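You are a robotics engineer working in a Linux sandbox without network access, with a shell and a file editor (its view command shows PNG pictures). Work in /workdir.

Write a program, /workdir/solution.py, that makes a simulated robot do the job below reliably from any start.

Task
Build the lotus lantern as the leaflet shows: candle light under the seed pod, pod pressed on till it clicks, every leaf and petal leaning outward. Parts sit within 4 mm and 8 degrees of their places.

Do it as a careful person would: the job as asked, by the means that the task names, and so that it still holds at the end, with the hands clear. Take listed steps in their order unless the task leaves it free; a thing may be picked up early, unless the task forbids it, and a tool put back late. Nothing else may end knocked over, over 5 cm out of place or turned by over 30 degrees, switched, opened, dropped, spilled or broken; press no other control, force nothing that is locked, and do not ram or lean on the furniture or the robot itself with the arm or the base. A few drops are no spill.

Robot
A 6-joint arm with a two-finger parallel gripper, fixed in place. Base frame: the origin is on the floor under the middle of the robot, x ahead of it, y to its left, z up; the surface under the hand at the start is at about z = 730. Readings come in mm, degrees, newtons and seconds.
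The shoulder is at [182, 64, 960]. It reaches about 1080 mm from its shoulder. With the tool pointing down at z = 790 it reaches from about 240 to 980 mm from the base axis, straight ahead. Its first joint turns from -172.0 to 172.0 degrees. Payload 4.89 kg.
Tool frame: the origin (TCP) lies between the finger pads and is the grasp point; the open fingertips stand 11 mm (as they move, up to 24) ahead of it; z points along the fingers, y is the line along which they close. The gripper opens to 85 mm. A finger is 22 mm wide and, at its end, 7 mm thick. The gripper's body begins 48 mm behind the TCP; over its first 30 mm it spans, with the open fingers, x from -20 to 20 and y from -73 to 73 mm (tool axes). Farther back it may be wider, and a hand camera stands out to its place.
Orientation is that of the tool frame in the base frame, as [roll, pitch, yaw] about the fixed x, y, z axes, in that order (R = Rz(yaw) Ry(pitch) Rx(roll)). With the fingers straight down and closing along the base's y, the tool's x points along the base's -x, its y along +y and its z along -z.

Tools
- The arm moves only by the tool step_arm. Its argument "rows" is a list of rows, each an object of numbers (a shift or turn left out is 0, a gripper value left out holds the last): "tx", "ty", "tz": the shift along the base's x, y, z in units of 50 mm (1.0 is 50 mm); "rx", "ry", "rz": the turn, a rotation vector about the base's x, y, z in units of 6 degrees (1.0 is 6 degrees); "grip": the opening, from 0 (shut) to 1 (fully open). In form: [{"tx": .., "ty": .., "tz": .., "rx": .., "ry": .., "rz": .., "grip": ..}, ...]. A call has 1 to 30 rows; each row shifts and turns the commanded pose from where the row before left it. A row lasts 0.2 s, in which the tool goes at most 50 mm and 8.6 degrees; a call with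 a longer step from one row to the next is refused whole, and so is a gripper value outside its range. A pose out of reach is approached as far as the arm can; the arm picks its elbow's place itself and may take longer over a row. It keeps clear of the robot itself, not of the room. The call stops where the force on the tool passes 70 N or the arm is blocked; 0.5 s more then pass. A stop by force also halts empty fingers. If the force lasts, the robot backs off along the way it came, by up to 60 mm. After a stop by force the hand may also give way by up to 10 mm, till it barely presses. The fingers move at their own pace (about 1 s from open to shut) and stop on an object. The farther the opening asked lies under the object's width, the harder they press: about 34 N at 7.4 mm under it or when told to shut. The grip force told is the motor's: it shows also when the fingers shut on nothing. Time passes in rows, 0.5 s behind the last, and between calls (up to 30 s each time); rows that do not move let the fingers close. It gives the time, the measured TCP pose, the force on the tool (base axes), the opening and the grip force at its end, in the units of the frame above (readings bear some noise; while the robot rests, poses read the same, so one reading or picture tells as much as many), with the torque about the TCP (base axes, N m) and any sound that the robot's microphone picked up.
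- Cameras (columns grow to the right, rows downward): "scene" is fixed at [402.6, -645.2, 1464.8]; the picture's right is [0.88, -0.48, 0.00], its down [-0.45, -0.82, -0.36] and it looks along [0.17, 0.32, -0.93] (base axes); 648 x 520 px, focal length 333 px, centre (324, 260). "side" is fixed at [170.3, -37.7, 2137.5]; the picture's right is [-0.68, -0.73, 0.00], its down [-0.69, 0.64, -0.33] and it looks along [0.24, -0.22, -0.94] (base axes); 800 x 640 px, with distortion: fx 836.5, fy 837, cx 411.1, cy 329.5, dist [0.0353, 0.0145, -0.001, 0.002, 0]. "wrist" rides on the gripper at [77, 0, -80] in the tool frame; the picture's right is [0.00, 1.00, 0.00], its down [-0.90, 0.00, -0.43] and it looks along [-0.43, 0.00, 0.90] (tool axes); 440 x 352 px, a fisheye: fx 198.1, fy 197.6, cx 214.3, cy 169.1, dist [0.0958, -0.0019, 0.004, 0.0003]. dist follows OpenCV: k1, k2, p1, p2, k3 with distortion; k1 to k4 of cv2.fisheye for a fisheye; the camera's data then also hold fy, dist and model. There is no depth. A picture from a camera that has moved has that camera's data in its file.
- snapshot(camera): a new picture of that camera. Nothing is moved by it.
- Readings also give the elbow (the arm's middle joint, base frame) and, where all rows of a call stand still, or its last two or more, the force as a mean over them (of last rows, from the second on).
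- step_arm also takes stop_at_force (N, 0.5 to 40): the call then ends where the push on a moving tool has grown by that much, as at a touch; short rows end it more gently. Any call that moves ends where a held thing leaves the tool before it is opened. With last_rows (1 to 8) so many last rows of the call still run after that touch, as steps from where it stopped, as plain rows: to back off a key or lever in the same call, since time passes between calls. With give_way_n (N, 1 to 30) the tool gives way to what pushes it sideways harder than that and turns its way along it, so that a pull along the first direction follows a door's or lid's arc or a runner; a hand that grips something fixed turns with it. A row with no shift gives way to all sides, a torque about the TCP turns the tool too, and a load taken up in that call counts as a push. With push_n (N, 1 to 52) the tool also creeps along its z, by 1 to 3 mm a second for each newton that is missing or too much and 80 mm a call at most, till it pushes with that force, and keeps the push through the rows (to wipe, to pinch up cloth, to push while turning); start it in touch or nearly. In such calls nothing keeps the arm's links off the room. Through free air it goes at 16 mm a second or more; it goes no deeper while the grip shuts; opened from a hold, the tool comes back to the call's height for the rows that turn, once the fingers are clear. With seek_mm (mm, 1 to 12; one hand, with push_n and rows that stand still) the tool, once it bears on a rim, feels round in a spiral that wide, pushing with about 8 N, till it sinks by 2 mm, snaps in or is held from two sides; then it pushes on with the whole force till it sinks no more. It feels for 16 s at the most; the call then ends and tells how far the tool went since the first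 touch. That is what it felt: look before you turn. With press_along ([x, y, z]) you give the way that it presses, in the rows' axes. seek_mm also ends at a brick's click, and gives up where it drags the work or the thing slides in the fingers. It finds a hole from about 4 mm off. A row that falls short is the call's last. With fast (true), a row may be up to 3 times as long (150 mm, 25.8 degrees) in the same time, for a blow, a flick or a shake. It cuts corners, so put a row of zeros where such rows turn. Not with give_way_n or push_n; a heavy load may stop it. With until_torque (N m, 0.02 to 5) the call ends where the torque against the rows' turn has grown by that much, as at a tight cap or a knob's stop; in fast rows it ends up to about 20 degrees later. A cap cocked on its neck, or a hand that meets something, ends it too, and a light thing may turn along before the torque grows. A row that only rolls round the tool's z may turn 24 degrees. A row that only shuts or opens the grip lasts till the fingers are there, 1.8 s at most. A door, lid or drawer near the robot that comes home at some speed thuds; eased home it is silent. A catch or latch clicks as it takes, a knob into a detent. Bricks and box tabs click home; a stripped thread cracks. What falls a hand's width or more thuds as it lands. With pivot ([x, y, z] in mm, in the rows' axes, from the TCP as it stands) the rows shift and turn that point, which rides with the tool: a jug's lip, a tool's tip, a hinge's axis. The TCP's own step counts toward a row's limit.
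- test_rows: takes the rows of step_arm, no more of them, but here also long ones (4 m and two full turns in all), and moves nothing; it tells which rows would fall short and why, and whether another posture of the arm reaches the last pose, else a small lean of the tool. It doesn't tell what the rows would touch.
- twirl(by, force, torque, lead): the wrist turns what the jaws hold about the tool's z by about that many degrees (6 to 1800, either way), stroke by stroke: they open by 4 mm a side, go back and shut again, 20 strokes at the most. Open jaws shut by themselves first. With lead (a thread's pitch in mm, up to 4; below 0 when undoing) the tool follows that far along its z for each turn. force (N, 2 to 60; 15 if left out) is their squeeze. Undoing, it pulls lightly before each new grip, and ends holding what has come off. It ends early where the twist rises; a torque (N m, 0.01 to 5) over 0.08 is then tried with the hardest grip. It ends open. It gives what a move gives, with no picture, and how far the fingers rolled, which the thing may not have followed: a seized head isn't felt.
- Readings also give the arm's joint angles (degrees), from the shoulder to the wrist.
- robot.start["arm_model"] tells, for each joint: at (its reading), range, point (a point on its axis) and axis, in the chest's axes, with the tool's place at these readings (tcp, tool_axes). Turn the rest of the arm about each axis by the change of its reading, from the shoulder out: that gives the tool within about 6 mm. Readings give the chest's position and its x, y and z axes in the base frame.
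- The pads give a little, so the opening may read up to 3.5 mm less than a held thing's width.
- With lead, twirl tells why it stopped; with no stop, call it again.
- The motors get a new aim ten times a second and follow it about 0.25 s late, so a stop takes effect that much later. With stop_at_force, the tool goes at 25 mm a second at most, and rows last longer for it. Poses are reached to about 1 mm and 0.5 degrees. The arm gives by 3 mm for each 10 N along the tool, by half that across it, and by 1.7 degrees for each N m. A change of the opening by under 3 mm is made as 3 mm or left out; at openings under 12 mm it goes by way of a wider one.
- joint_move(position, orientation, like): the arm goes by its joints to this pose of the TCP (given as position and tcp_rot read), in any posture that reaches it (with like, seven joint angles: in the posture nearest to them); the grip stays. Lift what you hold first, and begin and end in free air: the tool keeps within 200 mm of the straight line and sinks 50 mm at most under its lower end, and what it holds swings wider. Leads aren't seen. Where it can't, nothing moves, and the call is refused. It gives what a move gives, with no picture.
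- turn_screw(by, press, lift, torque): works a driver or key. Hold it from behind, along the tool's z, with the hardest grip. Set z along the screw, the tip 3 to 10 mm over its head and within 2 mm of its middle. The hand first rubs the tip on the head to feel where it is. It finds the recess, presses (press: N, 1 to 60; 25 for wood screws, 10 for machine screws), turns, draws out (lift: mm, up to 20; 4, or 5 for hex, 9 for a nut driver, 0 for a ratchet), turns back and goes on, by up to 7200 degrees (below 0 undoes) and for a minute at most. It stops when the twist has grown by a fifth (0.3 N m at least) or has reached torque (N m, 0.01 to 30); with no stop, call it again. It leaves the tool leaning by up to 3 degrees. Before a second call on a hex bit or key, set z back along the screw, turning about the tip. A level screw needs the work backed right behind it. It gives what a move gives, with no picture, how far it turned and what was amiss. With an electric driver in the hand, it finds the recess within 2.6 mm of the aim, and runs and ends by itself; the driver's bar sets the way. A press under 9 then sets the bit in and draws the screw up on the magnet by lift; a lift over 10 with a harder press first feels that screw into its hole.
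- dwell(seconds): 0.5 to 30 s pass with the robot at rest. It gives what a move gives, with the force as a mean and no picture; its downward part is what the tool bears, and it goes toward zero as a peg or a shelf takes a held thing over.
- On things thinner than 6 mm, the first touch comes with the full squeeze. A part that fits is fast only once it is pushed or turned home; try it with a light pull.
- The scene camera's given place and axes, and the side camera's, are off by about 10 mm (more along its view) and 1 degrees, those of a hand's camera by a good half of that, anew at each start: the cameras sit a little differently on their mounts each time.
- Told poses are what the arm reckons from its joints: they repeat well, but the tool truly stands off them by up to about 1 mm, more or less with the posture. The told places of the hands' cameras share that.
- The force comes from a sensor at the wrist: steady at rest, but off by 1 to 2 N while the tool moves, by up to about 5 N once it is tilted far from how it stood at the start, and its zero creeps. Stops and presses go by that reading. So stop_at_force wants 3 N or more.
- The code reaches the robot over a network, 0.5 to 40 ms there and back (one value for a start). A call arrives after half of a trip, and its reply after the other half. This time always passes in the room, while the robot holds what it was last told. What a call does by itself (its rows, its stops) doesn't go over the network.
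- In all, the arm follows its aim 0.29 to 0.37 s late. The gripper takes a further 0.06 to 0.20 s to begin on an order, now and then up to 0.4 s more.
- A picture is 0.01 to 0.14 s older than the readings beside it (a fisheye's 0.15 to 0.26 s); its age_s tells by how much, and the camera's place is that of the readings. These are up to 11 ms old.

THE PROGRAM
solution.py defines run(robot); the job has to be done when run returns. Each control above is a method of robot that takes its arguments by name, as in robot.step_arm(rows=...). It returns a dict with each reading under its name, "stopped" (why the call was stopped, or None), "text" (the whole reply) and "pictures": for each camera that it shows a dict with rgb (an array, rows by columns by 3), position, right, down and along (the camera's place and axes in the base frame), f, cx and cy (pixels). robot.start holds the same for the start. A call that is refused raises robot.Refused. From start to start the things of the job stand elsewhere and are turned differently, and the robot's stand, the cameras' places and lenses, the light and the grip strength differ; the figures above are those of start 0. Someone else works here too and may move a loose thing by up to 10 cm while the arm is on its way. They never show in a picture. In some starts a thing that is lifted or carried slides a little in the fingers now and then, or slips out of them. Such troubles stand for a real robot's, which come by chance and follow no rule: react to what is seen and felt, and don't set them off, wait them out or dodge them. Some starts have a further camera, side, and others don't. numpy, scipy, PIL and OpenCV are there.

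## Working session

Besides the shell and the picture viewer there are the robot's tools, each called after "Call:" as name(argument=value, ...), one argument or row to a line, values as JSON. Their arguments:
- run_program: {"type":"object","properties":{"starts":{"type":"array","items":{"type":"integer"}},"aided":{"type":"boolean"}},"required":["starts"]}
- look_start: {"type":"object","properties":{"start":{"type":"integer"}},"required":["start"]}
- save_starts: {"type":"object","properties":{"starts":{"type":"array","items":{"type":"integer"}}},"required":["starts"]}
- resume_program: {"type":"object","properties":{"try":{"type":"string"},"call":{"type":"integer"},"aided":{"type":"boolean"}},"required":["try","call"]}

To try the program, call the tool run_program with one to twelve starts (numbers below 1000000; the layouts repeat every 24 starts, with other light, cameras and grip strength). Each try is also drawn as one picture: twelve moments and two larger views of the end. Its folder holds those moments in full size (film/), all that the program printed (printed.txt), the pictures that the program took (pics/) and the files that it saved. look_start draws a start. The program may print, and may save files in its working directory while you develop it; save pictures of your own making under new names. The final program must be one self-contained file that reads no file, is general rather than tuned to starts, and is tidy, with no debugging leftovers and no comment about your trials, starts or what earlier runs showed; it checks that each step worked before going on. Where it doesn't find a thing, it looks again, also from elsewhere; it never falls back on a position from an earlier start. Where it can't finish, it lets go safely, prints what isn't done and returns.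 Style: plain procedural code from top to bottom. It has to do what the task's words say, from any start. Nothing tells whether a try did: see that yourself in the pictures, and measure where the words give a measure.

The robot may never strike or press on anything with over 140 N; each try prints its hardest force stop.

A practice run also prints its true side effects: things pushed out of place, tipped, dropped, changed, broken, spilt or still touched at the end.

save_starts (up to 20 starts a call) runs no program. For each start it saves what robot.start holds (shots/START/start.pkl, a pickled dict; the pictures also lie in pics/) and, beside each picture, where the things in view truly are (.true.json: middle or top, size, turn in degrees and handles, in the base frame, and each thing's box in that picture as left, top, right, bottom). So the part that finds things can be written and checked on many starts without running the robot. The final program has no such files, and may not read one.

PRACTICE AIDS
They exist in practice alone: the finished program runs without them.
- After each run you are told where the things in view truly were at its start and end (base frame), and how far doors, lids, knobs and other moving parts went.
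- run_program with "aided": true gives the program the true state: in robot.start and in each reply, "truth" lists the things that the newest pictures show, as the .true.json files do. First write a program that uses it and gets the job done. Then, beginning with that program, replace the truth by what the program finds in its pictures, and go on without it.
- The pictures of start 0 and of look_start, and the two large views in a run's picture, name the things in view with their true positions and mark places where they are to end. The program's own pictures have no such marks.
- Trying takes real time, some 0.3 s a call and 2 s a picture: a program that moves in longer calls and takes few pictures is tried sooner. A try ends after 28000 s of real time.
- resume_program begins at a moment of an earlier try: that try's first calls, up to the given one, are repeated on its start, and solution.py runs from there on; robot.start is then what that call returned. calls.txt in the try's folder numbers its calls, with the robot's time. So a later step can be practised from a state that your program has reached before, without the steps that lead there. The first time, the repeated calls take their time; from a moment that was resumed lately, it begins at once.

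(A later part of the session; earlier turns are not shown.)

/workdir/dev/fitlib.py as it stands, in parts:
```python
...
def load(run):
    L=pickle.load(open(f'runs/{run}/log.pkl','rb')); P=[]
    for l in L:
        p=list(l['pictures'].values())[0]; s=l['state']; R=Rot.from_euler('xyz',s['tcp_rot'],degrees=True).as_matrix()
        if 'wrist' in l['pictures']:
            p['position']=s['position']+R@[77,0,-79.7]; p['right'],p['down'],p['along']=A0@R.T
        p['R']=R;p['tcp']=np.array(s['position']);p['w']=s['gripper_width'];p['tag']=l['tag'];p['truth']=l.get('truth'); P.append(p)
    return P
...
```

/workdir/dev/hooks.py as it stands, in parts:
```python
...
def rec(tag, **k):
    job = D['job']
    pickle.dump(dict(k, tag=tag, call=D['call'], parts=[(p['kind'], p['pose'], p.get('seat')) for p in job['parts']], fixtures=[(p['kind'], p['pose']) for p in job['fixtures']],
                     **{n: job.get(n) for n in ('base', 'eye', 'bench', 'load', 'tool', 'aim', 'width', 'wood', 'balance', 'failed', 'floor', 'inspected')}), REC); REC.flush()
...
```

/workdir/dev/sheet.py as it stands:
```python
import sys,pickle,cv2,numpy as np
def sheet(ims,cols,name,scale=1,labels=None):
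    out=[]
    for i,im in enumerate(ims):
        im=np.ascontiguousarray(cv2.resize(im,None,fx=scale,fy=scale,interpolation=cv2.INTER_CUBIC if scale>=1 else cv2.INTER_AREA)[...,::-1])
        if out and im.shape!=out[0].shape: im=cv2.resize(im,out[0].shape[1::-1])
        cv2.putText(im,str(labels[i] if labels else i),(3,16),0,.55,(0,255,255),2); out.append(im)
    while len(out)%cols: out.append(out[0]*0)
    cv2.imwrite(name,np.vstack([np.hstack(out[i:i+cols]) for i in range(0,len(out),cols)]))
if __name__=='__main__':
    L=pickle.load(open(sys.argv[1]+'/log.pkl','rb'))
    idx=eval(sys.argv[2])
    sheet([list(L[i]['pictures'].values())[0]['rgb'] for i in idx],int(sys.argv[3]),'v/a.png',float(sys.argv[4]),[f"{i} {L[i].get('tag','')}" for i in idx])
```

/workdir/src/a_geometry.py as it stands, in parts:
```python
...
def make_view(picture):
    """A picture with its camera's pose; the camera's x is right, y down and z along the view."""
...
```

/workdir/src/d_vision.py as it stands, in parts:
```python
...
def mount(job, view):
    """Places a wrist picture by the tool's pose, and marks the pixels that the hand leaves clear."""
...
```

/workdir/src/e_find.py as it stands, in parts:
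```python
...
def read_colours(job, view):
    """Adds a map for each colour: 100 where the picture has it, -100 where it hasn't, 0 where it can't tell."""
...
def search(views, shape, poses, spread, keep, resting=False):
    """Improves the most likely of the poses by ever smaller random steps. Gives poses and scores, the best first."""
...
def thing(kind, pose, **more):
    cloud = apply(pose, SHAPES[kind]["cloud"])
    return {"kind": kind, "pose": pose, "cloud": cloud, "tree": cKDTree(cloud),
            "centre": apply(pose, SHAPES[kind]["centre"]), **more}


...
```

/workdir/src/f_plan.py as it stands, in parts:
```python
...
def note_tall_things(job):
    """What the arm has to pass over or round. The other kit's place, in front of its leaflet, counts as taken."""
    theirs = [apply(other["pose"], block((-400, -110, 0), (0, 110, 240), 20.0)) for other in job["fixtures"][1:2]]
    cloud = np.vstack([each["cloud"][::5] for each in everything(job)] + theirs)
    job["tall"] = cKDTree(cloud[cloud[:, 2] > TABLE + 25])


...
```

Call:
run_program(
  starts=[0,1,2],
)

```text
start 0: the program ran to its end; ended at 1468 s after 1021 calls; force stops 0; side effects: none; picture: runs/009_start0/film.png
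truly, at the start (base frame, mm): green leaf middle [451.0, -695.0, 732.0], turned 101.0 degrees; green leaf middle [612.0, -602.0, 768.0], turned 0.0 degrees; green leaf middle [550.0, -731.0, 732.0], turned 39.0 degrees; green leaf middle [840.0, -604.0, 732.0], turned -144.0 degrees; pink petal middle [693.0, -27.0, 740.0], turned 95.0 degrees; pink petal middle [610.0, -65.0, 787.0], turned 0.0 degrees; pink petal middle [865.0, -38.0, 734.0], turned 64.0 degrees; pink petal middle [401.0, -41.0, 734.0], turned 44.0 degrees; pink petal middle [513.0, -205.0, 734.0], turned -15.0 degrees; pink petal middle [569.0, -173.0, 748.0], turned 112.0 degrees; pink petal middle [682.0, -145.0, 787.0], turned 0.0 degrees; pink petal middle [776.0, -186.0, 739.0], turned -36.0 degrees; white petal middle [762.0, -359.0, 736.0], turned 75.0 degrees; white petal middle [714.0, -690.0, 736.0], turned 18.0 degrees; white petal middle [399.0, -427.0, 736.0], turned -146.0 degrees; white petal middle [458.0, -615.0, 742.0], turned 12.0 degrees
truly, at the end (base frame, mm): green leaf middle [671.0, -429.0, 770.0], turned -68.0 degrees; green leaf middle [589.0, -231.0, 770.0], turned 112.0 degrees; green leaf middle [729.0, -289.0, 770.0], turned 22.0 degrees; green leaf middle [531.0, -371.0, 770.0], turned -158.0 degrees; pink petal middle [571.0, -271.0, 801.0], turned 135.0 degrees; pink petal middle [689.0, -271.0, 801.0], turned 45.0 degrees; pink petal middle [630.0, -414.0, 801.0], turned -90.0 degrees; pink petal middle [714.0, -330.0, 801.0], turned 0.0 degrees; pink petal middle [630.0, -246.0, 801.0], turned 90.0 degrees; pink petal middle [570.0, -389.0, 801.0], turned -135.0 degrees; pink petal middle [689.0, -389.0, 801.0], turned -45.0 degrees; pink petal middle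 [546.0, -330.0, 801.0], turned 180.0 degrees; white petal middle [589.0, -354.0, 816.0], turned -150.0 degrees; white petal middle [469.0, -628.0, 738.0], turned 135.0 degrees; white petal middle [630.0, -378.0, 816.0], turned -90.0 degrees; white petal middle [671.0, -307.0, 816.0], turned 30.0 degrees
Not done. Parts still to be fitted: 2 white

start 1: the program ran to its end; ended at 1920 s after 1345 calls; force stops 0; side effects: former small was pushed out of place; former middle was pushed out of place; picture: runs/009_start1/film.png
truly, at the start (base frame, mm): green leaf middle [798.0, 511.0, 732.0], turned -14.0 degrees; green leaf middle [710.0, 673.0, 739.0], turned -20.0 degrees; green leaf middle [433.0, 356.0, 732.0], turned 176.0 degrees; green leaf middle [559.0, 298.0, 732.0], turned -172.0 degrees; pink petal middle [115.0, 488.0, 787.0], turned 90.0 degrees; pink petal middle [149.0, 695.0, 744.0], turned -63.0 degrees; pink petal middle [115.0, 632.0, 787.0], turned 90.0 degrees; pink petal middle [23.0, 768.0, 734.0], turned 6.0 degrees; pink petal middle [243.0, 506.0, 736.0], turned -107.0 degrees; pink petal middle [216.0, 318.0, 734.0], turned -60.0 degrees; pink petal middle [219.0, 635.0, 744.0], turned 177.0 degrees; pink petal middle [242.0, 708.0, 736.0], turned -95.0 degrees; white petal middle [368.0, 417.0, 736.0], turned -104.0 degrees; white petal middle [265.0, 379.0, 736.0], turned -160.0 degrees; white petal middle [731.0, 614.0, 737.0], turned 79.0 degrees; white petal middle [588.0, 476.0, 748.0], turned -16.0 degrees
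truly, at the end (base frame, mm): green leaf middle [479.0, 621.0, 770.0], turned 23.0 degrees; green leaf middle [339.0, 679.0, 770.0], turned 113.0 degrees; green leaf middle [281.0, 539.0, 770.0], turned -157.0 degrees; green leaf middle [421.0, 481.0, 770.0], turned -67.0 degrees; pink petal middle [439.0, 639.0, 801.0], turned 45.0 degrees; pink petal middle [380.0, 664.0, 801.0], turned 90.0 degrees; pink petal middle [321.0, 639.0, 801.0], turned 135.0 degrees; pink petal middle [440.0, 521.0, 801.0], turned -45.0 degrees; pink petal middle [296.0, 580.0, 801.0], turned -180.0 degrees; pink petal middle [380.0, 496.0, 801.0], turned -90.0 degrees; pink petal middle [464.0, 580.0, 801.0], turned 0.0 degrees; pink petal middle [321.0, 521.0, 801.0], turned -135.0 degrees; white petal middle [428.0, 580.0, 816.0], turned 0.0 degrees; white petal middle [357.0, 539.0, 816.0], turned -120.0 degrees; white petal middle [404.0, 621.0, 816.0], turned 60.0 degrees; white petal middle [404.0, 539.0, 816.0], turned -60.0 degrees
The lantern is built.

start 2: the program ran to its end; ended at 2669 s after 1834 calls; force stops 0; side effects: none; picture: runs/009_start2/film.png
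truly, at the start (base frame, mm): green leaf middle [509.0, -410.0, 732.0], turned 32.0 degrees; green leaf middle [702.0, -683.0, 739.0], turned 96.0 degrees; green leaf middle [744.0, -789.0, 732.0], turned -16.0 degrees; green leaf middle [461.0, -688.0, 732.0], turned 23.0 degrees; pink petal middle [422.0, -122.0, 734.0], turned 158.0 degrees; pink petal middle [665.0, -126.0, 734.0], turned -44.0 degrees; pink petal middle [964.0, -88.0, 734.0], turned 109.0 degrees; pink petal middle [837.0, -114.0, 734.0], turned -165.0 degrees; pink petal middle [557.0, -497.0, 734.0], turned -179.0 degrees; pink petal middle [660.0, -307.0, 746.0], turned -25.0 degrees; pink petal middle [752.0, -306.0, 749.0], turned -138.0 degrees; pink petal middle [870.0, -230.0, 739.0], turned 110.0 degrees; white petal middle [617.0, -615.0, 790.0], turned 0.0 degrees; white petal middle [554.0, -604.0, 742.0], turned 13.0 degrees; white petal middle [790.0, -535.0, 743.0], turned 100.0 degrees; white petal middle [666.0, -616.0, 761.0], turned -150.0 degrees
truly, at the end (base frame, mm): green leaf middle [832.0, -390.0, 770.0], turned 21.0 degrees; green leaf middle [771.0, -529.0, 770.0], turned -69.0 degrees; green leaf middle [632.0, -468.0, 770.0], turned -159.0 degrees; green leaf middle [693.0, -329.0, 770.0], turned 111.0 degrees; pink petal middle [671.0, -487.0, 801.0], turned -136.0 degrees; pink petal middle [674.0, -368.0, 801.0], turned 134.0 degrees; pink petal middle [793.0, -371.0, 801.0], turned 44.0 degrees; pink petal middle [816.0, -431.0, 801.0], turned -1.0 degrees; pink petal middle [648.0, -427.0, 801.0], turned 179.0 degrees; pink petal middle [790.0, -490.0, 801.0], turned -46.0 degrees; pink petal middle [730.0, -513.0, 801.0], turned -91.0 degrees;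 pink petal middle [734.0, -345.0, 801.0], turned 89.0 degrees; white petal middle [734.0, -382.0, 811.0], turned 89.0 degrees; white petal middle [774.0, -406.0, 816.0], turned 29.0 degrees; white petal middle [830.0, -558.0, 740.0], turned -105.0 degrees; white petal middle [690.0, -452.0, 816.0], turned -151.0 degrees
Not done. Parts still to be fitted: 1 white
```

```bash
cd /workdir; wc -l runs/009_start*/out.txt; head -90 runs/009_start0/out.txt | cut -c1-190
```

```text
  227 runs/009_start0/out.txt
  344 runs/009_start1/out.txt
  447 runs/009_start2/out.txt
 1018 total
  16   22  calibrate 0.96 [ 629.8 -329.9  729.4]
  40   49  calibrate 0.80 [ 629.8 -329.8  729.4]
  40   49  parts 20 new [] gone [] doubted 0
  46   64  TASK candle(-156,76,z13 r485 t0) fit c1.2 w22 o38 lean3 t-3 m1.62 cpu11
  54   75    load q0.90/0.90 [-0.  -0.2  0.1] [-0.1  0.3 -0. ]
  54   75   take True q0.98 [0.2 0.2 0. ] w 22.0
  56   77    load q0.94/0.94 [-0.1 -0.1 -0. ] [-0.   0.1 -0. ]
  56   77    base q0.96 n316 [ 0.  -0.1 -0.1]
  58   79    load q0.82/0.82 [-0.  0.  0.] [ 0.   0.1 -0. ]
  58   79    base q0.95 n270 [ 0.1 -0.1  0. ]
  72   96   press True 10.7:-0 8.8:-0 7.6:-0 6.6:0 5.6:-0 2.4:-0 1.4:-0 0.5:-0 -1.6:-0 -1.7:2 -1.8:5 -1.8:7 -1.8:5 aside [0. 0.]
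  74  100   FIT True candle (0, 32.0)
  80  107  parts 19 new [] gone ['pink(-20,265,z64 r553 t2)'] doubted 0
  80  107  TASK pod(85,364,z26 r655 t0) fit c0.7 w45 o60 lean3 t-3 m1.50 cpu12
  88  118    load q0.83/0.83 [ 0.   0.4 -0.2] [0.4 0.7 0.1]
  88  118   take True q0.85 [ 0.   0.2 -0. ] w 44.4
  90  121    load q0.78/0.78 [-0.1 -0.  -0.1] [-0.1  0.6  0. ]
  90  121    base q0.96 n293 [-0.2  0.   0. ]
  92  123    load q0.90/0.90 [-0.3  0.1 -0.2] [0.  0.7 0.1]
  92  123    base q0.98 n229 [ 0.2  0.2 -0. ]
 108  143   !!  ['heard: snap'] [0.9, -0.5, 8.5] 44.4
 109  144   press True 10.7:-0 9.9:-0 8.0:0 6.9:0 5.9:0 2.8:0 1.9:0 0.5:0 -1.3:0 -2.2:-0 -3.1:1 -3.5:4 -3.6:5 -4.0:8 -4.7:9 -4.7:4 aside [0. 0.]
 111  148   FIT True pod (0, 59.4)
 121  158   base q0.97 n1409 [-0.2 -0.2  0.1]
 121  158  CHECK True po0 q0.74 d2.3 a1
 127  167  parts 20 new ['pink(-20,264,z64 r553 t2) 1.52'] gone [] doubted 0
 127  167  TASK pink(-65,158,z23 r533 t49) carry c2.7 w14 o29 lean25 t44T m1.63 cpu17
 135  179    load q0.89/0.89 [ 2.5 -0.3  1. ] [-0.  -1.5 -0.6]
 135  179   take True q0.91 [-0.2  0.2 -0. ] w 14.0
 137  183    load q0.94/0.94 [-0.3 -0.2  0.4] [-0.   0.5  0.2]
 141  190   PUT (0.0, 29.0) pink(-231,40,z8 r445 t58)
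 153  204  TASK pink(-111,123,z8 r502 t57) carry c2.8 w14 o20 lean2 t60 m1.91 cpu20
 161  214    load q0.55/0.58 [ 0.3 -1.2  0.1] [-1.1 -0.4 -0. ]
 161  214   take True q0.99 [0.3 0.1 0. ] w 14.0
 163  220    load q0.48/0.48 [ 0.4  0.2 -0.4] [ 0.2 -0.4 -0.3]
 167  227   PUT (0.0, 29.0) pink(-344,-56,z8 r447 t58)
 179  243  TASK white(134,-22,z6 r787 t71) carry c3.8 w14 o20 lean3 t68 m1.43 cpu23
 187  258    load q0.48/0.48 [-0.2 -0.6  0. ] [-0.1  0.2 -0.4]
 187  258   take True q0.85 [0.1 0.2 0. ] w 14.0
 190  266    load q0.53/0.53 [-0.1  0.   0.1] [ 0.1  0.  -0.3]
 194  273   PUT (0.0, 29.0) white(-288,-224,z6 r621 t72)
 206  286  TASK green(-181,-356,z14 r788 t43) fit c1.6 w56 o71 lean23 t20T m1.69 cpu25
 214  299    load q1.00/1.00 [-0.4  0.5  0.4] [0.7 0.8 0.6]
 214  299   take True q0.99 [-0.3  0.4  0. ] w 56.4
 216  305    load q0.98/0.98 [ 0.3  0.  -0. ] [ 0.2 -0.3  0.1]
 216  305    base q0.99 n149 [ 0.   0.2 -0. ]
 218  307    load q1.00/1.00 [-0.   0.   0.1] [0.2 0.1 0.2]
 218  307    base q0.93 n107 [-0.1 -0.4 -0.1]
 233  325   press True 14.4:0 13.5:0 12.3:0 11.4:0 9.5:-0 7.5:0 4.6:0 2.5:0 0.1:0 -0.3:2 -0.5:4 -1.2:5 -1.4:6 -1.3:5 aside [ 0.  -0.3]
 235  329   FIT True green (3, 71.4)
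 241  335  TASK green(-17,-272,z53 r817 t4) fit c1.0 w56 o71 lean0 t4 m1.71 cpu27
 249  347    load q0.91/0.91 [ 0.3  0.6 -0.1] [ 0.2 -1.   0. ]
 249  347   take True q0.97 [-0.1  0.2  0. ] w 56.4
 251  351    load q0.97/0.97 [-0.2  0.1  0.4] [0.2 0.  0.1]
 251  351    base q0.98 n237 [ 0.1 -0.1  0. ]
 253  353    load q0.97/0.97 [-0.3 -0.1  0.3] [0.1 0.2 0.2]
 253  353    base q0.98 n188 [0.2 0.1 0. ]
 267  370   press True 14.8:-0 13.8:-0 12.1:0 10.8:0 9.9:0 6.8:0 4.8:-0 1.8:0 0.5:0 -0.1:2 -0.3:5 -0.8:7 -0.8:3 aside [0. 0.]
 269  374   FIT True green (1, 71.4)
 275  382  TASK green(201,-280,z13 r983 t42) carry c6.9 w56 o71 lean39 t4 m1.72 cpu28
 284  399    load q0.89/0.89 [-0.5 -1.   0.5] [-0.4  0.1 -0.1]
 284  399   take True q0.88 [0.3 0.1 0. ] w 56.0
 286  403    load q0.96/0.96 [-0.5 -0.5  0.4] [-0.3  0.4  0.3]
 290  410   PUT (0.0, 71.0) green(-296,-352,z14 r735 t43)
 296  416  TASK green(-295,-351,z14 r734 t43) fit c1.6 w56 o71 lean23 t20T m1.75 cpu29
 305  433    load q0.92/0.92 [-0.4  0.5  0.3] [-0.3  0.6 -0.3]
 305  433   take True q0.95 [-0.6  0.3 -0. ] w 56.4
 307  436    load q1.00/1.00 [ 0.3 -0.  -0.1] [-0.3 -0.3 -0. ]
 307  436    base q0.97 n152 [0.  0.5 0. ]
 309  438    load q0.99/0.99 [ 0.   0.1 -0. ] [ 0.1 -0.  -0. ]
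 309  438    base q0.95 n110 [-0.1 -0.   0. ]
 323  455   press True 14.5:0 13.6:0 11.7:-0 10.6:-0 9.7:1 6.7:-0 4.7:0 1.7:-0 0.5:0 -0.3:2 -0.7:5 -0.7:7 -0.6:2 aside [-0.2 -0.2]
 325  460   FIT True green (2, 71.4)
 331  466  TASK green(-73,-394,z13 r878 t42) fit c1.6 w56 o71 lean22 t20T m1.67 cpu30
 339  482    load q0.99/0.99 [-0.8  0.2  0.8] [-0.4  1.3  0.4]
 339  482   take True q0.98 [0.2 0.  0. ] w 56.4
 341  486    load q0.99/0.99 [ 0.4 -0.1 -0.1] [-0.4 -0.2 -0.2]
 341  486    base q0.99 n146 [-0.3 -0.6 -0.1]
 343  488    load q1.00/1.00 [-0.2 -0.   0.2] [-0.1  0.4 -0.1]
 343  488    base q0.99 n108 [0.5 0.4 0.1]
 358  506   press True 14.5:0 13.6:0 12.5:0 10.6:0 9.4:1 7.4:-0 4.2:0 2.2:-0 0.3:0 -0.1:1 -0.5:4 -1.1:5 -1.3:6 -1.3:4 aside [0.2 0. ]
 360  510   FIT True green (0, 71.4)
 370  522   base q0.98 n1154 [-0.1  0.2 -0.1]
 370  522  CHECK True po0 q0.76 d2.3 a1 | gr3 q0.98 d1.1 a3 | gr1 q0.98 d0.4 a4 | gr2 q0.96 d0.7 a3 | gr0 q0.97 d0.9 a3
 382  536  TASK pink(51,184,z64 r638 t3) fit c1.0 w55 o70 lean0 t4 m1.69 cpu36
 390  548    load q0.90/0.90 [-0.3  0.1  0.5] [0.2 0.3 0.2]
 390  548   take True q0.93 [-0.   0.1  0. ] w 54.8
 392  551    load q0.89/0.89 [-0.1 -0.3 -0.1] [-0.3 -0.   0.1]
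 392  551    base q0.99 n257 [0.1 0.2 0.2]
 394  553    load q0.93/0.93 [ 0.1 -0.1 -0.1] [-0.1 -0.1  0.1]
```

View /workdir/runs/009_start1/film.png

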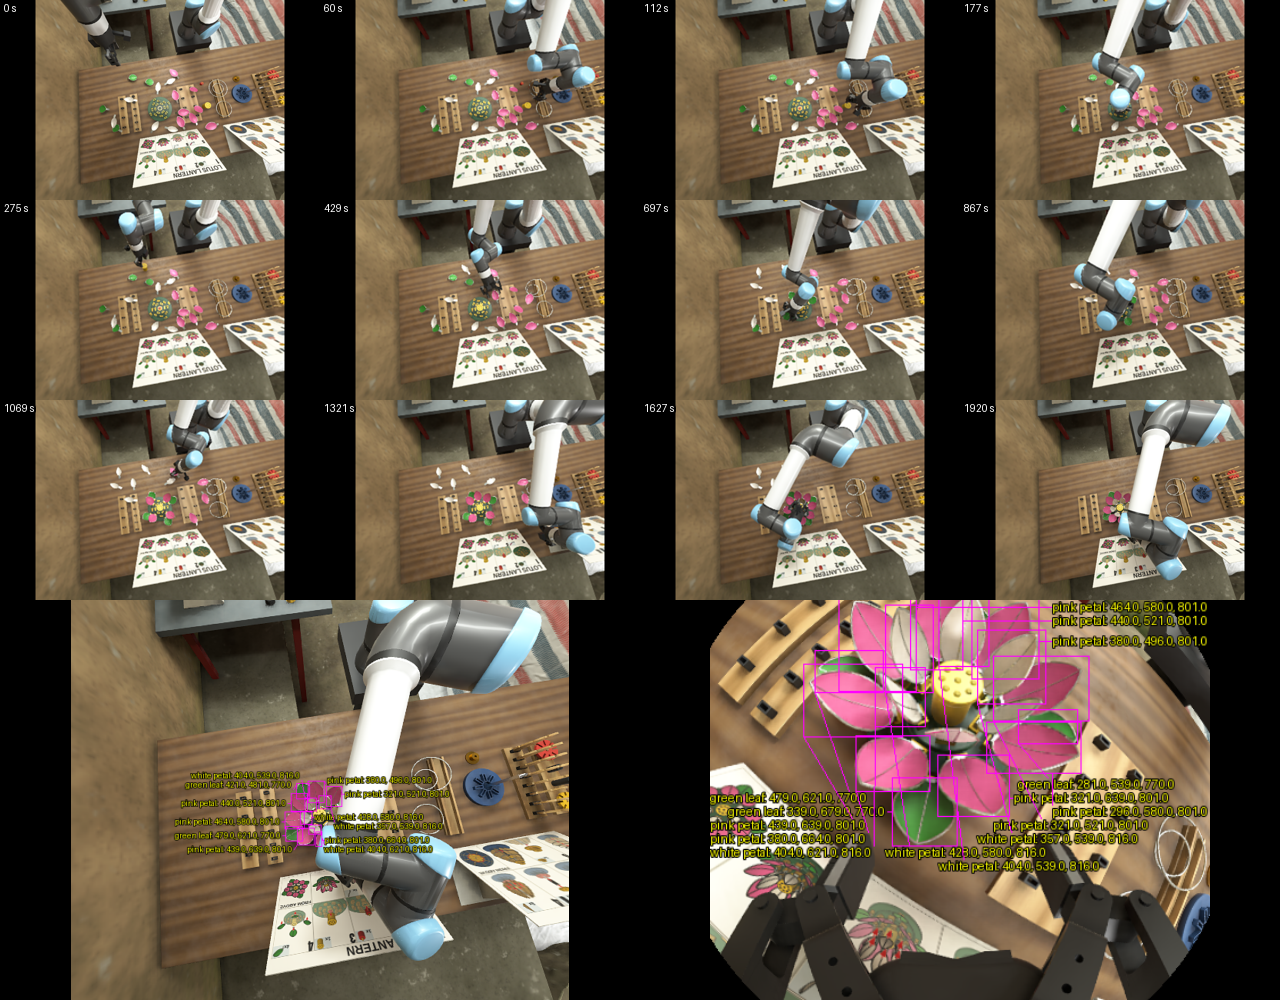

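```bash
cd /workdir && cat > dev/brief.py <<'E'
import sys,re
# one line for each task that went well; everything for those that didn't
for f in sys.argv[1:]:
    L=open(f+'/out.txt').read().split('\n'); print('==',f); blocks=[[]]
    for l in L:
        if re.search('TASK|CHECK|SURVEY|END',l): blocks.append([])
        blocks[-1].append(re.sub(r'\s+',' ',l).replace('[ ','[').replace(' ]',']').strip())
    ok=[]
    for b in blocks:
        t='\n'.join(b)
        bad='False' in t or 'ROUTE' in t or 'Traceback' in t or 'SURVEY' in t or 'END' in t or 'PUT None' in t or 'drag' in t or any('!!' in l and 'snap' not in l for l in b)
        if bad:
            if ok: print('   ok:',' '.join(ok)); ok=[]
            for l in b:
                m=re.search(r'load q([\d.]+)/|base q([\d.]+)',l)
                if l and not (m and float(m[1] or m[2])>.7): print(l[:230] if 'CHECK' not in l else ' | '.join([l[:26]]+[x for x in l.split(' | ') if 'BAD' in x]))
        elif 'TASK' in t: m=re.search(r'TASK (\w\w)\w*\(.*?\) (\w)',t); ok.append(m[1]+m[2].upper())
E
python3 dev/brief.py runs/009_start0 runs/009_start1
```

```text
== runs/009_start0
   ok: caF poF piC piC whC grF grF grC grF grF piF piF piF piF piF piF
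595 857 TASK pink(-225,292,z8 r346 t57) fit c5.3 w55 o70 lean45 t11 m1.77 cpu64
602 870 !! stopped in row 5: the held thing left the tool; the commanded pose is now the measured one [] [-1.4, -0.4, 0.3] 42.0
604 875 !! stopped in row 16: the force on the tool changed by as much as was asked; the commanded pose now lies on the r [] [-1.5, -0.6, 1.7] 0.0
606 879 take False q0.95 [-0. -0.3 0.] w 54.8
612 887 parts 20 new ['pink(-244,273,z8 r329 t58) 1.63'] gone ['pink(-225,292,z8 r346 t57)'] doubted 0
   ok: piF piF whF
724 1048 TASK white(-237,-101,z7 r545 t71) fit c3.7 w41 o56 lean43 t27 m1.75 cpu72
732 1064 take True q0.92 [0.1 0.2 0.] w 40.8
736 1070 load q0.62/0.62 [2.5 0.9 -0.4] [0.7 -2.3 -0.4]
740 1075 press False 14.6:0 13.7:1 13.6:5 aside [0. 0.]
743 1078 load q0.69/0.70 [1.1 -0.2 -1.2] [-0.4 -1. -0.6]
748 1084 press False 14.7:0 13.7:1 12.6:1 12.5:5 aside [0. 0.]
751 1086 load q0.57/0.57 [-1.1 -0.7 0.5] [-0.6 1.1 0.2]
768 1107 press True 15.1:-0 14.1:-0 12.2:-0 11.4:0 10.4:1 7.9:0 6.0:0 3.3:0 2.2:-0 0.4:0 -0.8:0 -1.8:0 -2.8:1 -2.8:5 -3.0:6 -2.9:5 aside [0. -0.1]
770 1111 FIT True white (4, 55.8)
   ok: whF
810 1168 TASK white(90,-357,z5 r953 t72) carry c5.4 w41 o56 lean36 t108T m1.86 cpu75
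818 1181 take True q0.83 [-0. -0.2 -0.] w 40.4
819 1187 !! stopped in row 28: the held thing left the tool; the commanded pose is now the measured one ['heard: thud'] [-1.1, 0.9, 0.3] 0.0
821 1191 PUT (0.0, 55.4) white(-231,-320,z6 r732 t72)
827 1198 parts 20 new ['white(-155,-287,z9 r744 t70) 1.06'] gone [] doubted 0
   ok: whF
867 1256 TASK white(-155,-285,z8 r742 t73) carry c14.1 w41 o56 lean43 t108 m1.19 cpu80
874 1272 take False q0.64 [-0.2 0.3 -0.] w 2.4
880 1279 parts 20 new ['white(-162,-290,z8 r742 t108) 1.50'] gone ['white(-155,-285,z8 r742 t73)'] doubted 0
880 1279 SURVEY ['white(97,-24,z12 r755 t70)', 'white(-162,-290,z8 r742 t108)']
904 1308 parts 20 new ['white(-41,567,z31 r579 t70) 0.80'] gone ['white(97,-24,z12 r755 t70)'] doubted 0
910 1318 parts 19 new [] gone ['white(-41,567,z31 r579 t70)'] doubted 0
910 1318 SURVEY ['white(-162,-290,z7 r742 t108)']
934 1349 parts 20 new ['white(-8,557,z37 r605 t74) 0.90'] gone [] doubted 0
934 1349 TASK white(-8,557,z37 r605 t74) fit c8.8 w41 o56 lean53 t-19 m0.90 cpu92
936 1358 take False q0.12 [0. -0. 0.] w 2.4
943 1371 parts 20 new ['white(29,611,z20 r661 t66) 0.81'] gone ['white(-8,557,z37 r605 t74)'] doubted 0
949 1381 parts 20 new ['white(-8,595,z21 r619 t61) 0.82'] gone ['white(29,611,z20 r661 t66)'] doubted 0
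949 1381 SURVEY ['white(-162,-290,z8 r742 t108)', 'white(-8,595,z21 r619 t61)']
973 1412 SURVEY ['white(-162,-290,z7 r742 t108)', 'white(-8,595,z21 r619 t61)']
997 1440 SURVEY ['white(-162,-289,z8 r742 t108)', 'white(-8,595,z21 r619 t61)']
1021 1468 END cpu101
== runs/009_start1
   ok: caF
80 108 TASK pod(36,342,z27 r617 t0) fit c0.7 w45 o60 lean3 t-3 m1.49 cpu11
88 120 take True q0.83 [0.2 0.6 -0.] w 44.4
98 136 press False 11.1:0 8.9:0 8.2:0 8.1:3 8.1:5 aside [0. 0.]
107 146 press False 10.7:-0 9.7:-0 7.8:0 7.8:3 7.7:5 aside [0. 0.]
116 156 press False 10.5:0 9.1:-0 8.4:-0 7.9:1 7.9:5 aside [0. 0.]
126 168 press False 10.9:0 10.0:0 7.9:0 7.1:1 7.1:3 7.0:7 aside [0. 0.]
135 178 press False 11.0:0 9.7:0 8.2:1 8.1:3 8.1:5 aside [0. 0.]
144 189 press False 11.0:-0 9.9:-0 7.8:-0 7.7:2 7.6:5 aside [0. 0.]
153 199 press False 10.5:-0 9.5:0 8.5:0 7.6:2 7.6:5 aside [0. 0.]
163 211 press False 10.4:-0 9.4:0 8.1:0 7.1:0 6.7:2 6.7:5 aside [0. 0.]
172 221 press False 11.1:0 9.3:0 8.3:0 7.8:2 7.8:5 aside [0. 0.]
181 231 press False 10.5:0 9.6:0 8.7:0 7.4:2 7.3:5 aside [0. 0.]
190 242 press False 10.6:-0 9.6:-0 8.5:-0 8.1:2 8.1:5 aside [0. 0.]
199 252 press False 10.5:-0 9.3:-0 8.3:0 7.5:2 7.4:5 aside [0. 0.]
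207 264 PUT (0.0, 59.4) pod(-344,-64,z29 r450 t0)
207 264 FIT False pod (0, 59.4)
213 270 TASK pod(-344,-64,z27 r451 t0) fit c0.7 w45 o60 lean3 t4 m1.30 cpu14
221 283 take True q0.74 [0.5 -0.6 -0.] w 44.8
230 296 press False 10.8:-0 9.7:0 8.3:2 8.3:5 aside [0. 0.]
249 318 !! ['heard: snap'] [-0.9, -1.5, 9.6] 44.8
250 319 press True 10.6:0 9.5:0 8.3:0 8.2:3 5.0:4 3.1:0 1.9:0 0.3:0 -1.0:0 -1.9:0 -2.7:2 -2.9:5 -3.1:7 -3.2:9 -4.2:10 -4.2:5 aside [0. 0.]
252 323 FIT True pod (0, 59.8)
268 342 TASK pink(55,165,z19 r654 t47) carry c1.8 w14 o29 lean5 t52 m1.65 cpu19
276 356 load q0.44/0.45 [-1.8 0.1 0.9] [0.1 1.7 -0.3]
276 356 take True q0.96 [0.4 0. -0.] w 14.0
278 361 load q0.56/0.56 [0.7 -0.5 -0.6] [-0.5 -0.8 0.6]
280 364 !! stopped in row 4: the force on the tool changed by as much as was asked; the commanded pose now lies on the ro [] [0.9, 0.1, 2.0] 14.0
282 367 PUT (0.0, 29.0) pink(-16,392,z9 r569 t58)
   ok: whC
326 425 TASK pink(-79,135,z10 r534 t59) carry c7.2 w55 o70 lean48 t11 m1.79 cpu25
333 440 take False q0.99 [0.1 -0.4 0.] w 14.0
339 447 TASK pink(-79,136,z11 r533 t59) carry c5.4 w14 o17 lean18 t52 m1.80 cpu25
347 458 load q0.39/0.44 [2.4 -0.2 0.4] [0.1 -0.6 1.8]
347 458 take True q0.94 [0.3 0.4 -0.] w 14.0
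349 463 load q0.54/0.56 [-2.5 0.6 -0.5] [0.3 0.7 -0.5]
351 466 !! stopped in row 4: the force on the tool changed by as much as was asked; the commanded pose now lies on the ro [] [-0.5, -0.4, 1.9] 14.0
353 470 PUT (0.0, 29.0) pink(-151,375,z9 r432 t58)
   ok: whC whC grF grF grF whC grF piC piF piF piF piF piC piF
813 1136 TASK pink(111,230,z19 r697 t48) carry c4.0 w14 o24 lean6 t52 m1.83 cpu61
821 1152 load q0.59/0.59 [0.3 -0.8 -0.] [-0.7 -0.3 0.4]
821 1152 take True q0.98 [0.2 0.4 -0.] w 14.0
823 1155 load q0.44/0.44 [-0. -0. 0.] [0. 0. 0.]
825 1158 !! stopped in row 3: the force on the tool changed by as much as was asked; the commanded pose now lies on the ro [] [1.3, -2.0, 2.5] 14.0
827 1162 PUT (0.0, 29.0) pink(112,383,z9 r695 t58)
833 1169 parts 20 new ['pink(124,372,z10 r707 t58) 1.73'] gone ['pink(114,382,z33 r698 t58)'] doubted 0
833 1169 TASK pink(124,372,z10 r707 t58) carry c1.7 w14 o29 lean13 t60 m1.73 cpu62
841 1181 load q0.21/0.29 [0. 0. 0.] [0. 0. 0.]
845 1190 take False q0.99 [-0.3 0.2 -0.] w 14.0
851 1196 TASK pink(123,371,z9 r706 t58) carry c2.1 w14 o29 lean8 t60T m1.89 cpu63
860 1213 take True q0.97 [-0.4 -0.1 0.] w 14.0
864 1217 !! stopped in row 4: the force on the tool changed by as much as was asked; the commanded pose now lies on the ro [] [-0.1, -0.1, 0.6] 14.0
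866 1221 PUT (0.0, 29.0) pink(112,383,z9 r695 t58)
872 1230 parts 20 new [] gone ['pink(112,384,z18 r696 t58)'] doubted 0
872 1230 TASK pink(114,377,z10 r697 t59) carry c2.1 w14 o29 lean14 t60T m1.68 cpu65
880 1243 take True q0.94 [0. 0. -0.] w 14.0
884 1248 !! stopped in row 4: the force on the tool changed by as much as was asked; the commanded pose now lies on the ro [] [0.4, 0.3, 0.6] 14.0
886 1252 PUT (0.0, 29.0) pink(112,383,z9 r695 t58)
892 1261 parts 20 new [] gone ['pink(112,383,z16 r696 t57)'] doubted 0
   ok: piC piC piC piC piC piF piF piF whF
1146 1641 TASK white(-105,-215,z18 r715 t72) fit c8.0 w41 o56 lean20 t52T m1.71 cpu81
1154 1653 take True q0.92 [-0.3 -0.1 0.] w 40.8
1156 1657 load q0.63/0.82 [2.2 -0.7 -0.9] [-0.2 -3.4 0.9]
1162 1665 press False 14.9:-0 13.6:0 13.1:4 aside [0. 0.]
1171 1675 press False 15.2:-0 13.1:-0 12.1:1 11.5:2 10.5:4 aside [0. 0.]
1189 1696 press True 15.1:0 13.5:1 12.2:1 11.3:1 9.2:1 7.3:1 4.3:1 2.0:1 0.6:1 -0.3:1 -1.6:3 -2.8:4 -2.9:5 -2.9:4 aside [-0.4 0.]
1191 1699 FIT True white (3, 46.8)
   ok: whF whF whF whF
1345 1920 END cpu90
```

```bash
cd /workdir && sed -i "s/.replace('\[ ','\[')/.replace('[ ','[').replace('the force on the tool changed by as much as was asked; the commanded pose now lies on the r','FORCE').replace('the held thing left the tool; the commanded pose is now the measured one','LOST').replace(' aside [0. 0.]','').replace(' doubted 0','')/" dev/brief.py; python3 dev/brief.py runs/009_start2 | cut -c1-170 | head -120
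```

```text
== runs/009_start2
   ok: caF
80 118 TASK pod(-252,157,z27 r498 t0) fit c0.7 w45 o60 lean3 t4 m1.38 cpu15
88 133 load q0.68/0.82 [1.2 0.3 -2.9] [0.3 2.3 0.]
88 133 take True q0.86 [-0.6 -0.5 -0.] w 44.8
113 165 !! ['heard: snap'] [6.1, -4.2, 14.6] 44.8
113 165 press False 10.3:-1 9.6:-1 8.4:-1 7.2:-0 6.3:1 3.9:-0 2.8:0 1.8:0 0.1:0 -0.8:0 -1.9:0 -3.4:0 -3.5:2 -3.6:4 -4.2:6 -4.3:8 -4.4:9 -4.5:12 -4.8:14 -5.7:15 aside [0.1
116 168 base q0.08 n256 [0.5 1.7 -0.3]
136 194 press False 11.0:-0 9.6:-0 8.5:-0 7.0:-0 6.0:0 2.8:-0 2.1:1 1.3:2 -0.4:2 -1.7:3 -3.2:3 -3.2:6 -3.3:8 -3.4:12 -3.5:15 -3.5:18 -3.5:20 -3.5:23 -3.6:24 aside [-0.5 0
139 197 load q0.62/0.72 [-8.2 -0.6 2.3] [-0.6 6. 0.]
139 197 base q0.10 n264 [1.3 0.2 -0.1]
159 223 press False 10.4:0 9.2:0 8.0:-0 6.9:0 5.5:0 3.3:-0 1.6:0 1.2:2 0.2:3 -0.9:5 -1.2:7 -1.2:10 -1.3:14 -1.3:17 -1.4:19 -1.4:22 -1.4:24 -1.5:26 -1.5:27 aside [0.6 -0.4
162 227 load q0.60/0.60 [-1.3 -0. -0.8] [-0. 1.6 0.]
162 227 base q0.06 n290 [-1. -0. 0.1]
182 252 press False 11.0:-0 9.1:0 7.7:0 6.6:0 4.9:0 2.7:0 1.9:1 0.7:2 -0.1:3 -0.9:5 -1.1:8 -1.2:11 -1.3:14 -1.3:17 -1.4:20 -1.3:22 -1.4:24 -1.4:25 -1.5:27 aside [0.3 0.]
185 256 load q0.61/0.61 [-1.4 0.1 -0.4] [0.2 2.2 0.]
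185 256 base q0.09 n292 [-0.9 0.3 0.3]
193 267 !! ['heard: pop, thud'] [2.5, -3.8, 0.2] 44.8
193 267 press False 11.1:-0 9.0:-0 8.1:0 6.3:0 5.4:0 3.2:2 6.3:12
196 269 base q0.41 n294 [1.5 -0.1 -0.6]
199 274 press False 12.0:2 11.9:4
202 276 base q0.41 n300 [0.5 -0.5 -1.]
205 280 press False 11.8:1 11.8:4
208 282 load q0.67/0.67 [-0.9 -0.3 -0.] [-0.6 1.2 -0.]
208 282 base q0.39 n298 [0.4 -0.3 -0.2]
212 288 press False 11.0:0 10.9:2 10.8:6
215 290 base q0.41 n299 [-0.1 -0.1 -0.2]
217 293 press False 12.1:3
220 296 base q0.41 n297 [0.2 -0.2 -0.1]
223 300 press False 11.9:2 11.9:4
226 302 base q0.38 n300 [0.3 -0.1 -0.1]
229 306 press False 12.2:2 11.9:5
232 309 base q0.42 n298 [0.2 0.2 -0.2]
235 313 press False 12.3:3 12.2:5
243 325 PUT (0.0, 59.1) pod(-248,135,z28 r514 t0)
243 325 FIT False pod (0, 59.8)
249 332 TASK pod(-247,135,z27 r515 t0) fit c0.7 w45 o60 lean3 t4 m1.43 cpu18
257 347 take True q0.88 [0.6 -0.1 -0.] w 44.8
259 352 base q0.69 n308 [-1.4 1.2 0.6]
261 354 base q0.61 n252 [0.2 -0.5 -0.1]
265 360 press False 11.2:1 11.1:2 11.0:6
268 362 base q0.63 n253 [0.1 0. -0.1]
272 368 press False 10.9:1 10.9:2 10.8:6
275 370 base q0.65 n253 [0.3 -0. -0.1]
278 374 press False 10.9:2 10.8:4
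281 377 base q0.59 n257 [0.1 -0.2 -0.]
296 396 !! ['heard: snap'] [3.1, -2.1, 9.2] 44.8
297 397 press True 10.6:-0 9.5:0 8.6:-0 6.4:-0 5.3:-0 2.7:-0 1.7:-0 0.5:-0 0.1:2 -0.7:3 -0.9:6 -1.0:7 -1.2:9 -1.7:10 -1.7:7
299 401 FIT True pod (0, 59.8)
309 411 base q0.56 n1407 [-0.7 1. 0.4]
315 424 TASK pink(33,115,z15 r771 t71) carry c5.0 w55 o58 lean16 t84 m1.66 cpu26
323 439 load q0.02/0.36 [0. 0. 0.] [0. 0. 0.]
325 442 !! stopped in row 12: FORCE [] [0.8, 2.0, -2.5] 54.7
327 446 take False q0.94 [0.1 -0.1 -0.] w 54.7
333 452 parts 19 new ['pink(43,123,z19 r777 t77) 1.82'] gone ['pink(141,205,z13 r842 t65)', 'pink(33,115,z15 r771 t71)']
339 459 parts 19 new [] gone []
339 459 TASK pink(-82,101,z16 r673 t71) carry c4.9 w14 o29 lean27 t44 m1.87 cpu30
347 473 load q0.34/0.56 [-6.2 0.1 1.6] [-0.1 13.6 -0.3]
347 473 take True q0.98 [-0. 0.3 -0.] w 14.1
349 478 load q0.54/0.54 [0.6 0.2 -0.6] [0.3 -0.7 -0.1]
351 481 !! stopped in row 4: FORCEo [] [0.8, 0.9, -0.4] 14.1
353 484 PUT (0.0, 29.1) pink(-248,135,z8 r514 t57)
359 491 parts 19 new [] gone []
365 498 parts 20 new ['pink(141,205,z13 r842 t65) 1.59'] gone []
   ok: piC whC grF
458 647 TASK green(23,-361,z14 r1051 t42) carry c3.4 w14 o29 lean33 t76 m1.68 cpu43
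466 660 load q0.00/0.06 [0. 0. -0.] [0. 0. 0.]
470 669 take False q0.90 [-0.3 -0.3 -0.] w 14.1
   ok: grC grF grF grF
621 885 TASK pink(-178,-67,z9 r698 t58) fit c2.2 w55 o70 lean38 t20 m1.77 cpu57
629 898 take True q0.98 [-0.1 0.2 -0.] w 54.7
638 910 press False 14.5:0 13.3:0 13.1:3 13.0:5
646 919 press False 14.5:0 13.5:0 12.9:2 12.8:5
665 942 press True 14.4:0 13.4:-0 12.1:-0 10.9:0 9.3:1 7.0:0 4.0:0 3.0:0 2.2:1 0.3:1 -0.5:1 -2.2:2 -2.7:2 -2.8:5 -2.7:3
667 945 FIT True pink (4, 69.7)
   ok: piF piC piF piF piF piF
867 1246 TASK pink(13,395,z10 r685 t63) fit c6.1 w55 o70 lean44 t20 m1.87 cpu73
871 1255 !! stopped in row 6: FORCEo [] [-0.9, 0.4, 0.4] 70.3
873 1258 take False q0.97 [0. -0.1 -0.] w 54.7
879 1266 TASK pink(13,395,z11 r685 t63) fit c6.3 w55 o70 lean20 t44T m1.86 cpu74
883 1275 !! stopped in row 6: FORCEo [] [-0.3, 0.5, 0.4] 70.3
885 1278 take False q0.91 [0.1 -0.1 -0.] w 54.7
891 1284 TASK pink(13,395,z11 r685 t64) fit c7.4 w55 o70 lean43 t20T m1.87 cpu75
895 1290 !! stopped in row 4: FORCEo [] [-1.1, 0.3, 0.2] 70.3
897 1293 take False q0.93 [0.2 -0.2 -0.] w 54.7
903 1300 TASK pink(13,395,z11 r685 t63) fit c8.9 w55 o70 lean43 t20 m1.86 cpu76
907 1309 !! stopped in row 3: FORCEo [] [-0.9, -0.1, 0.7] 70.3
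909 1312 take False q0.99 [0.3 0.3 -0.] w 54.7
915 1321 TASK pink(13,395,z11 r685 t63) fit c9.8 w55 o70 lean13 t52T m1.82 cpu78
919 1330 !! stopped in row 6: FORCEo [] [0.5, 0.4, 0.2] 70.3
921 1334 take False q0.95 [-0. -0.2 -0.] w 54.7
927 1339 TASK pink(13,395,z11 r685 t63) fit c10.2 w55 o70 lean44 t20T m1.87 cpu79
931 1346 !! stopped in row 6: FORCEo [] [-0.6, 0.3, -0.1] 70.3
933 1350 take False q0.98 [-0.2 -0.2 0.] w 54.7
939 1355 TASK pink(13,395,z11 r685 t63) fit c11.1 w55 o70 lean27 t36T m1.86 cpu80
943 1362 !! stopped in row 4: FORCEo [] [-0.5, 0.4, 1.9] 70.3
945 1365 take False q0.94 [-0. -0.1 0.] w 54.7
951 1371 TASK pink(13,395,z11 r685 t63) fit c11.9 w55 o70 lean43 t20 m1.86 cpu81
955 1380 !! stopped in row 3: FORCEo [] [-0.3, 0.3, 0.7] 70.3
957 1384 take False q0.99 [-0.1 0.6 -0.] w 54.7
963 1392 TASK pink(13,395,z11 r685 t63) fit c12.8 w55 o70 lean13 t52T m1.84 cpu82
967 1401 !! stopped in row 6: FORCEo [] [0.5, 0.2, 0.3] 70.3
969 1404 take False q0.95 [-0. -0.1 -0.] w 54.7
975 1410 TASK pink(13,395,z11 r685 t63) fit c13.2 w55 o70 lean43 t20T m1.85 cpu84
979 1416 !! stopped in row 4: FORCEo [] [-0.3, 0.7, 0.7] 70.3
981 1420 take False q0.85 [-0.1 -0.4 0.] w 54.7
987 1426 TASK pink(13,395,z10 r685 t63) fit c14.9 w55 o70 lean43 t20 m1.86 cpu85
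991 1435 !! stopped in row 3: FORCEo [] [-0.3, -0.2, 1.7] 70.3
993 1438 take False q0.99 [0.3 0.1 -0.] w 54.7
999 1446 TASK pink(13,395,z11 r685 t63) fit c14.9 w55 o70 lean27 t36T m1.83 cpu86
1003 1455 !! stopped in row 3: FORCEo [] [-0.7, 1.1, 2.3] 70.7
1005 1458 take False q0.91 [0.1 -0.2 -0.] w 54.7
1011 1464 TASK pink(13,394,z10 r685 t63) fit c15.8 w55 o70 lean12 t52T m1.86 cpu87
1015 1471 !! stopped in row 7: FORCEo [] [-0.3, -0.6, 1.0] 70.3
1017 1474 take False q0.96 [-0.2 0.2 0.] w 54.7
1023 1479 TASK pink(13,395,z11 r685 t64) fit c16.3 w55 o70 lean44 t20T m1.84 cpu88
1027 1486 !! stopped in row 6: FORCEo [] [-1.2, 0.8, 0.3] 70.3
1029 1490 take False q0.99 [-0.2 -0.3 0.] w 54.7
1035 1496 TASK pink(13,395,z11 r685 t63) fit c17.0 w55 o70 lean27 t36T m1.85 cpu89
1039 1501 !! stopped in row 3: FORCEo [] [0.2, 1.2, 0.6] 70.3
```

```bash
cd /workdir && python3 dev/brief.py runs/009_start2 | cut -c1-170 | tail -n +121 | grep -v "pink(13,39\|70.[37]$\|w 54.7$" | head -70; cat >> dev/lab.py <<'E'
import json
def records(run):
    f=open(f'/workdir/runs/{run}/rec.pkl','rb'); R=[]
    try:
        while 1: R.append(pickle.load(f))
    except EOFError: return R
def picture(run,call): return cv2.imread(glob.glob(f'/workdir/runs/{run}/pics/%03d_wrist.*g'%call)[0])[...,::-1].copy()
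def state(run,call,tag=None):
    R=records(run); r=[r for r in R if r['call']<=call and tag in (None,r['tag'])][-1]; job=dict(r)
    job['parts']=[thing(k,p,**({} if s is None else {'seat':s})) for k,p,s in r['parts']]; job['fixtures']=[thing(*f) for f in r['fixtures']]
    for t in R:
        if t['tag']=='table': job['bare']=cKDTree(t['bare']); job['table']=Delaunay(cv2.convexHull(t['bare'][:,:2].astype(np.float32))[:,0])
    note_tall_things(job); job['R']=R; job['run']=run; return job
def getview(job,call):
    r=[r for r in job['R'] if r['call']==call and r['tag']=='look'][0]; p=json.load(open(f"/workdir/runs/{job['run']}/pics/000_wrist.json")); p['rgb']=picture(job['run'],call)
    v=make_view(p); v.update(tool=r['tool'],width=r['width'],call=call); return read_colours(job,mount(job,v))
E
ls runs/009_start2/pics | wc -l; ls runs/009_start2/pics | tail -2; cat runs/009_start2/pics/000_wrist.json | cut -c1-400
```

```text
1203 1741 TASK pink(14,394,z11 r685 t63) fit c28.1 w55 o70 lean43 t20T m1.85 cpu106
1239 1795 TASK pink(14,394,z11 r685 t63) fit c29.0 w55 o70 lean27 t36T m1.85 cpu109
1251 1813 TASK pink(14,394,z10 r685 t63) fit c31.2 w55 o70 lean43 t20T m1.86 cpu110
1263 1828 TASK pink(14,394,z10 r685 t63) fit c32.8 w55 o70 lean13 t52T m1.87 cpu111
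1275 1843 TASK pink(14,394,z11 r685 t63) fit c32.9 w55 o70 lean27 t36T m1.88 cpu112
1287 1858 TASK pink(14,394,z10 r685 t63) fit c32.9 w55 o70 lean43 t20 m1.87 cpu113
1299 1879 TASK pink(14,394,z11 r686 t63) fit c34.4 w55 o70 lean43 t20T m1.84 cpu114
1323 1912 TASK pink(14,394,z10 r686 t63) fit c36.5 w55 o70 lean43 t20 m1.86 cpu116
1335 1933 TASK pink(14,394,z11 r686 t63) fit c35.9 w55 o70 lean27 t36T m1.83 cpu117
   ok: piF piC piF whF whC
1502 2195 TASK white(-239,-79,z6 r666 t71) fit c3.7 w41 o56 lean43 t27 m1.79 cpu136
1510 2210 take True q0.87 [-0.4 -0.1 0.] w 40.7
1514 2216 load q0.69/0.69 [2.9 -0.2 -0.7] [-0.2 -2.7 -0.2]
1518 2222 press False 14.3:0 13.8:1 13.8:3
1521 2224 load q0.64/0.66 [0.3 0.1 -0.2] [-0.1 -0.4 -0.5]
1526 2231 press False 14.9:0 14.0:0 13.5:2 13.3:5
1529 2233 load q0.70/0.70 [-2.3 0.1 0.9] [0.1 2.5 -0.1]
1545 2254 press True 14.8:-0 13.5:-0 12.6:1 11.5:1 9.5:0 7.5:-0 4.9:-0 2.3:1 1.2:1 0.1:1 -1.4:2 -1.9:4 -1.9:5 -2.0:8 -1.9:5
1547 2257 FIT True white (3, 55.7)
1553 2264 TASK white(-110,-185,z64 r831 t2) fit c1.0 w41 o56 lean1 t4 m1.24 cpu139
1561 2281 load q0.64/0.64 [0.8 0.1 1.] [-0.4 0.1 0.4]
1561 2281 take True q0.76 [0.4 0. -0.] w 40.3
1563 2286 load q0.61/0.76 [-3.7 -0.5 2.9] [-0.5 5.6 0.5]
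1565 2288 load q0.52/0.64 [-1.6 0.1 1.2] [0.1 -2.4 -0.3]
1567 2290 press False 16.7:4
1570 2293 load q0.62/0.73 [10. 0.1 -0.] [-0. -15.4 -0.9]
1573 2298 press False 15.1:2 14.9:5
1579 2304 press False 15.6:3 15.5:4
1597 2326 press True 14.3:1 13.4:1 11.7:1 10.9:0 9.2:1 6.8:1 4.6:1 1.5:1 0.3:1 -0.7:1 -1.9:2 -2.1:4 -2.5:6 -2.7:5 aside [0. -0.1]
1599 2330 FIT True white (1, 55.3)
   ok: whF
1638 2392 TASK white(-89,-406,z5 r1017 t72) carry c9.3 w41 o56 lean51 t124 m1.85 cpu145
1646 2413 take False q0.94 [-0.1 -0.1 0.] w 9.9
1652 2420 TASK white(-84,-407,z7 r1020 t71) carry c10.2 w41 o56 lean38 t108 m1.51 cpu146
1657 2428 !! stopped in row 1: LOST [] [2.3, -0.6, 11.0] 8.7
1659 2432 take False q0.92 [1. -0.1 -0.] w 8.7
1665 2438 parts 20 new ['white(-75,-402,z6 r1022 t73) 1.81'] gone ['white(-84,-407,z7 r1020 t71)']
   ok: whC whF
1714 2512 SURVEY ['white(98,-133,z12 r953 t99)']
1738 2540 SURVEY ['white(98,-133,z12 r953 t99)']
1762 2572 parts 20 new ['white(100,-134,z9 r955 t100) 0.99'] gone [] doubted 1
1762 2572 SURVEY ['white(100,-134,z9 r955 t100)']
1786 2604 parts 20 new ['white(99,-134,z11 r953 t102) 1.06'] gone [] doubted 1
1786 2604 SURVEY ['white(99,-134,z11 r953 t102)']
1810 2637 SURVEY ['white(99,-134,z11 r953 t102)']
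1834 2669 parts 20 new ['white(99,-133,z11 r953 t99) 1.01'] gone [] doubted 1
1834 2669 END cpu175
1014
998_wrist.json
998_wrist.png
{"position": [302.6, -276.9, 1070.5], "right": [-0.0011, 1.0, 0.0002], "down": [0.9029, 0.0008, 0.4299], "along": [0.4299, 0.0007, -0.9029], "f": 198.1, "cx": 214.3, "cy": 169.1, "fy": 197.6, "dist": [0.0958, -0.0019, 0.004, 0.0003], "model": "fisheye", "age_s": 0.183}
```

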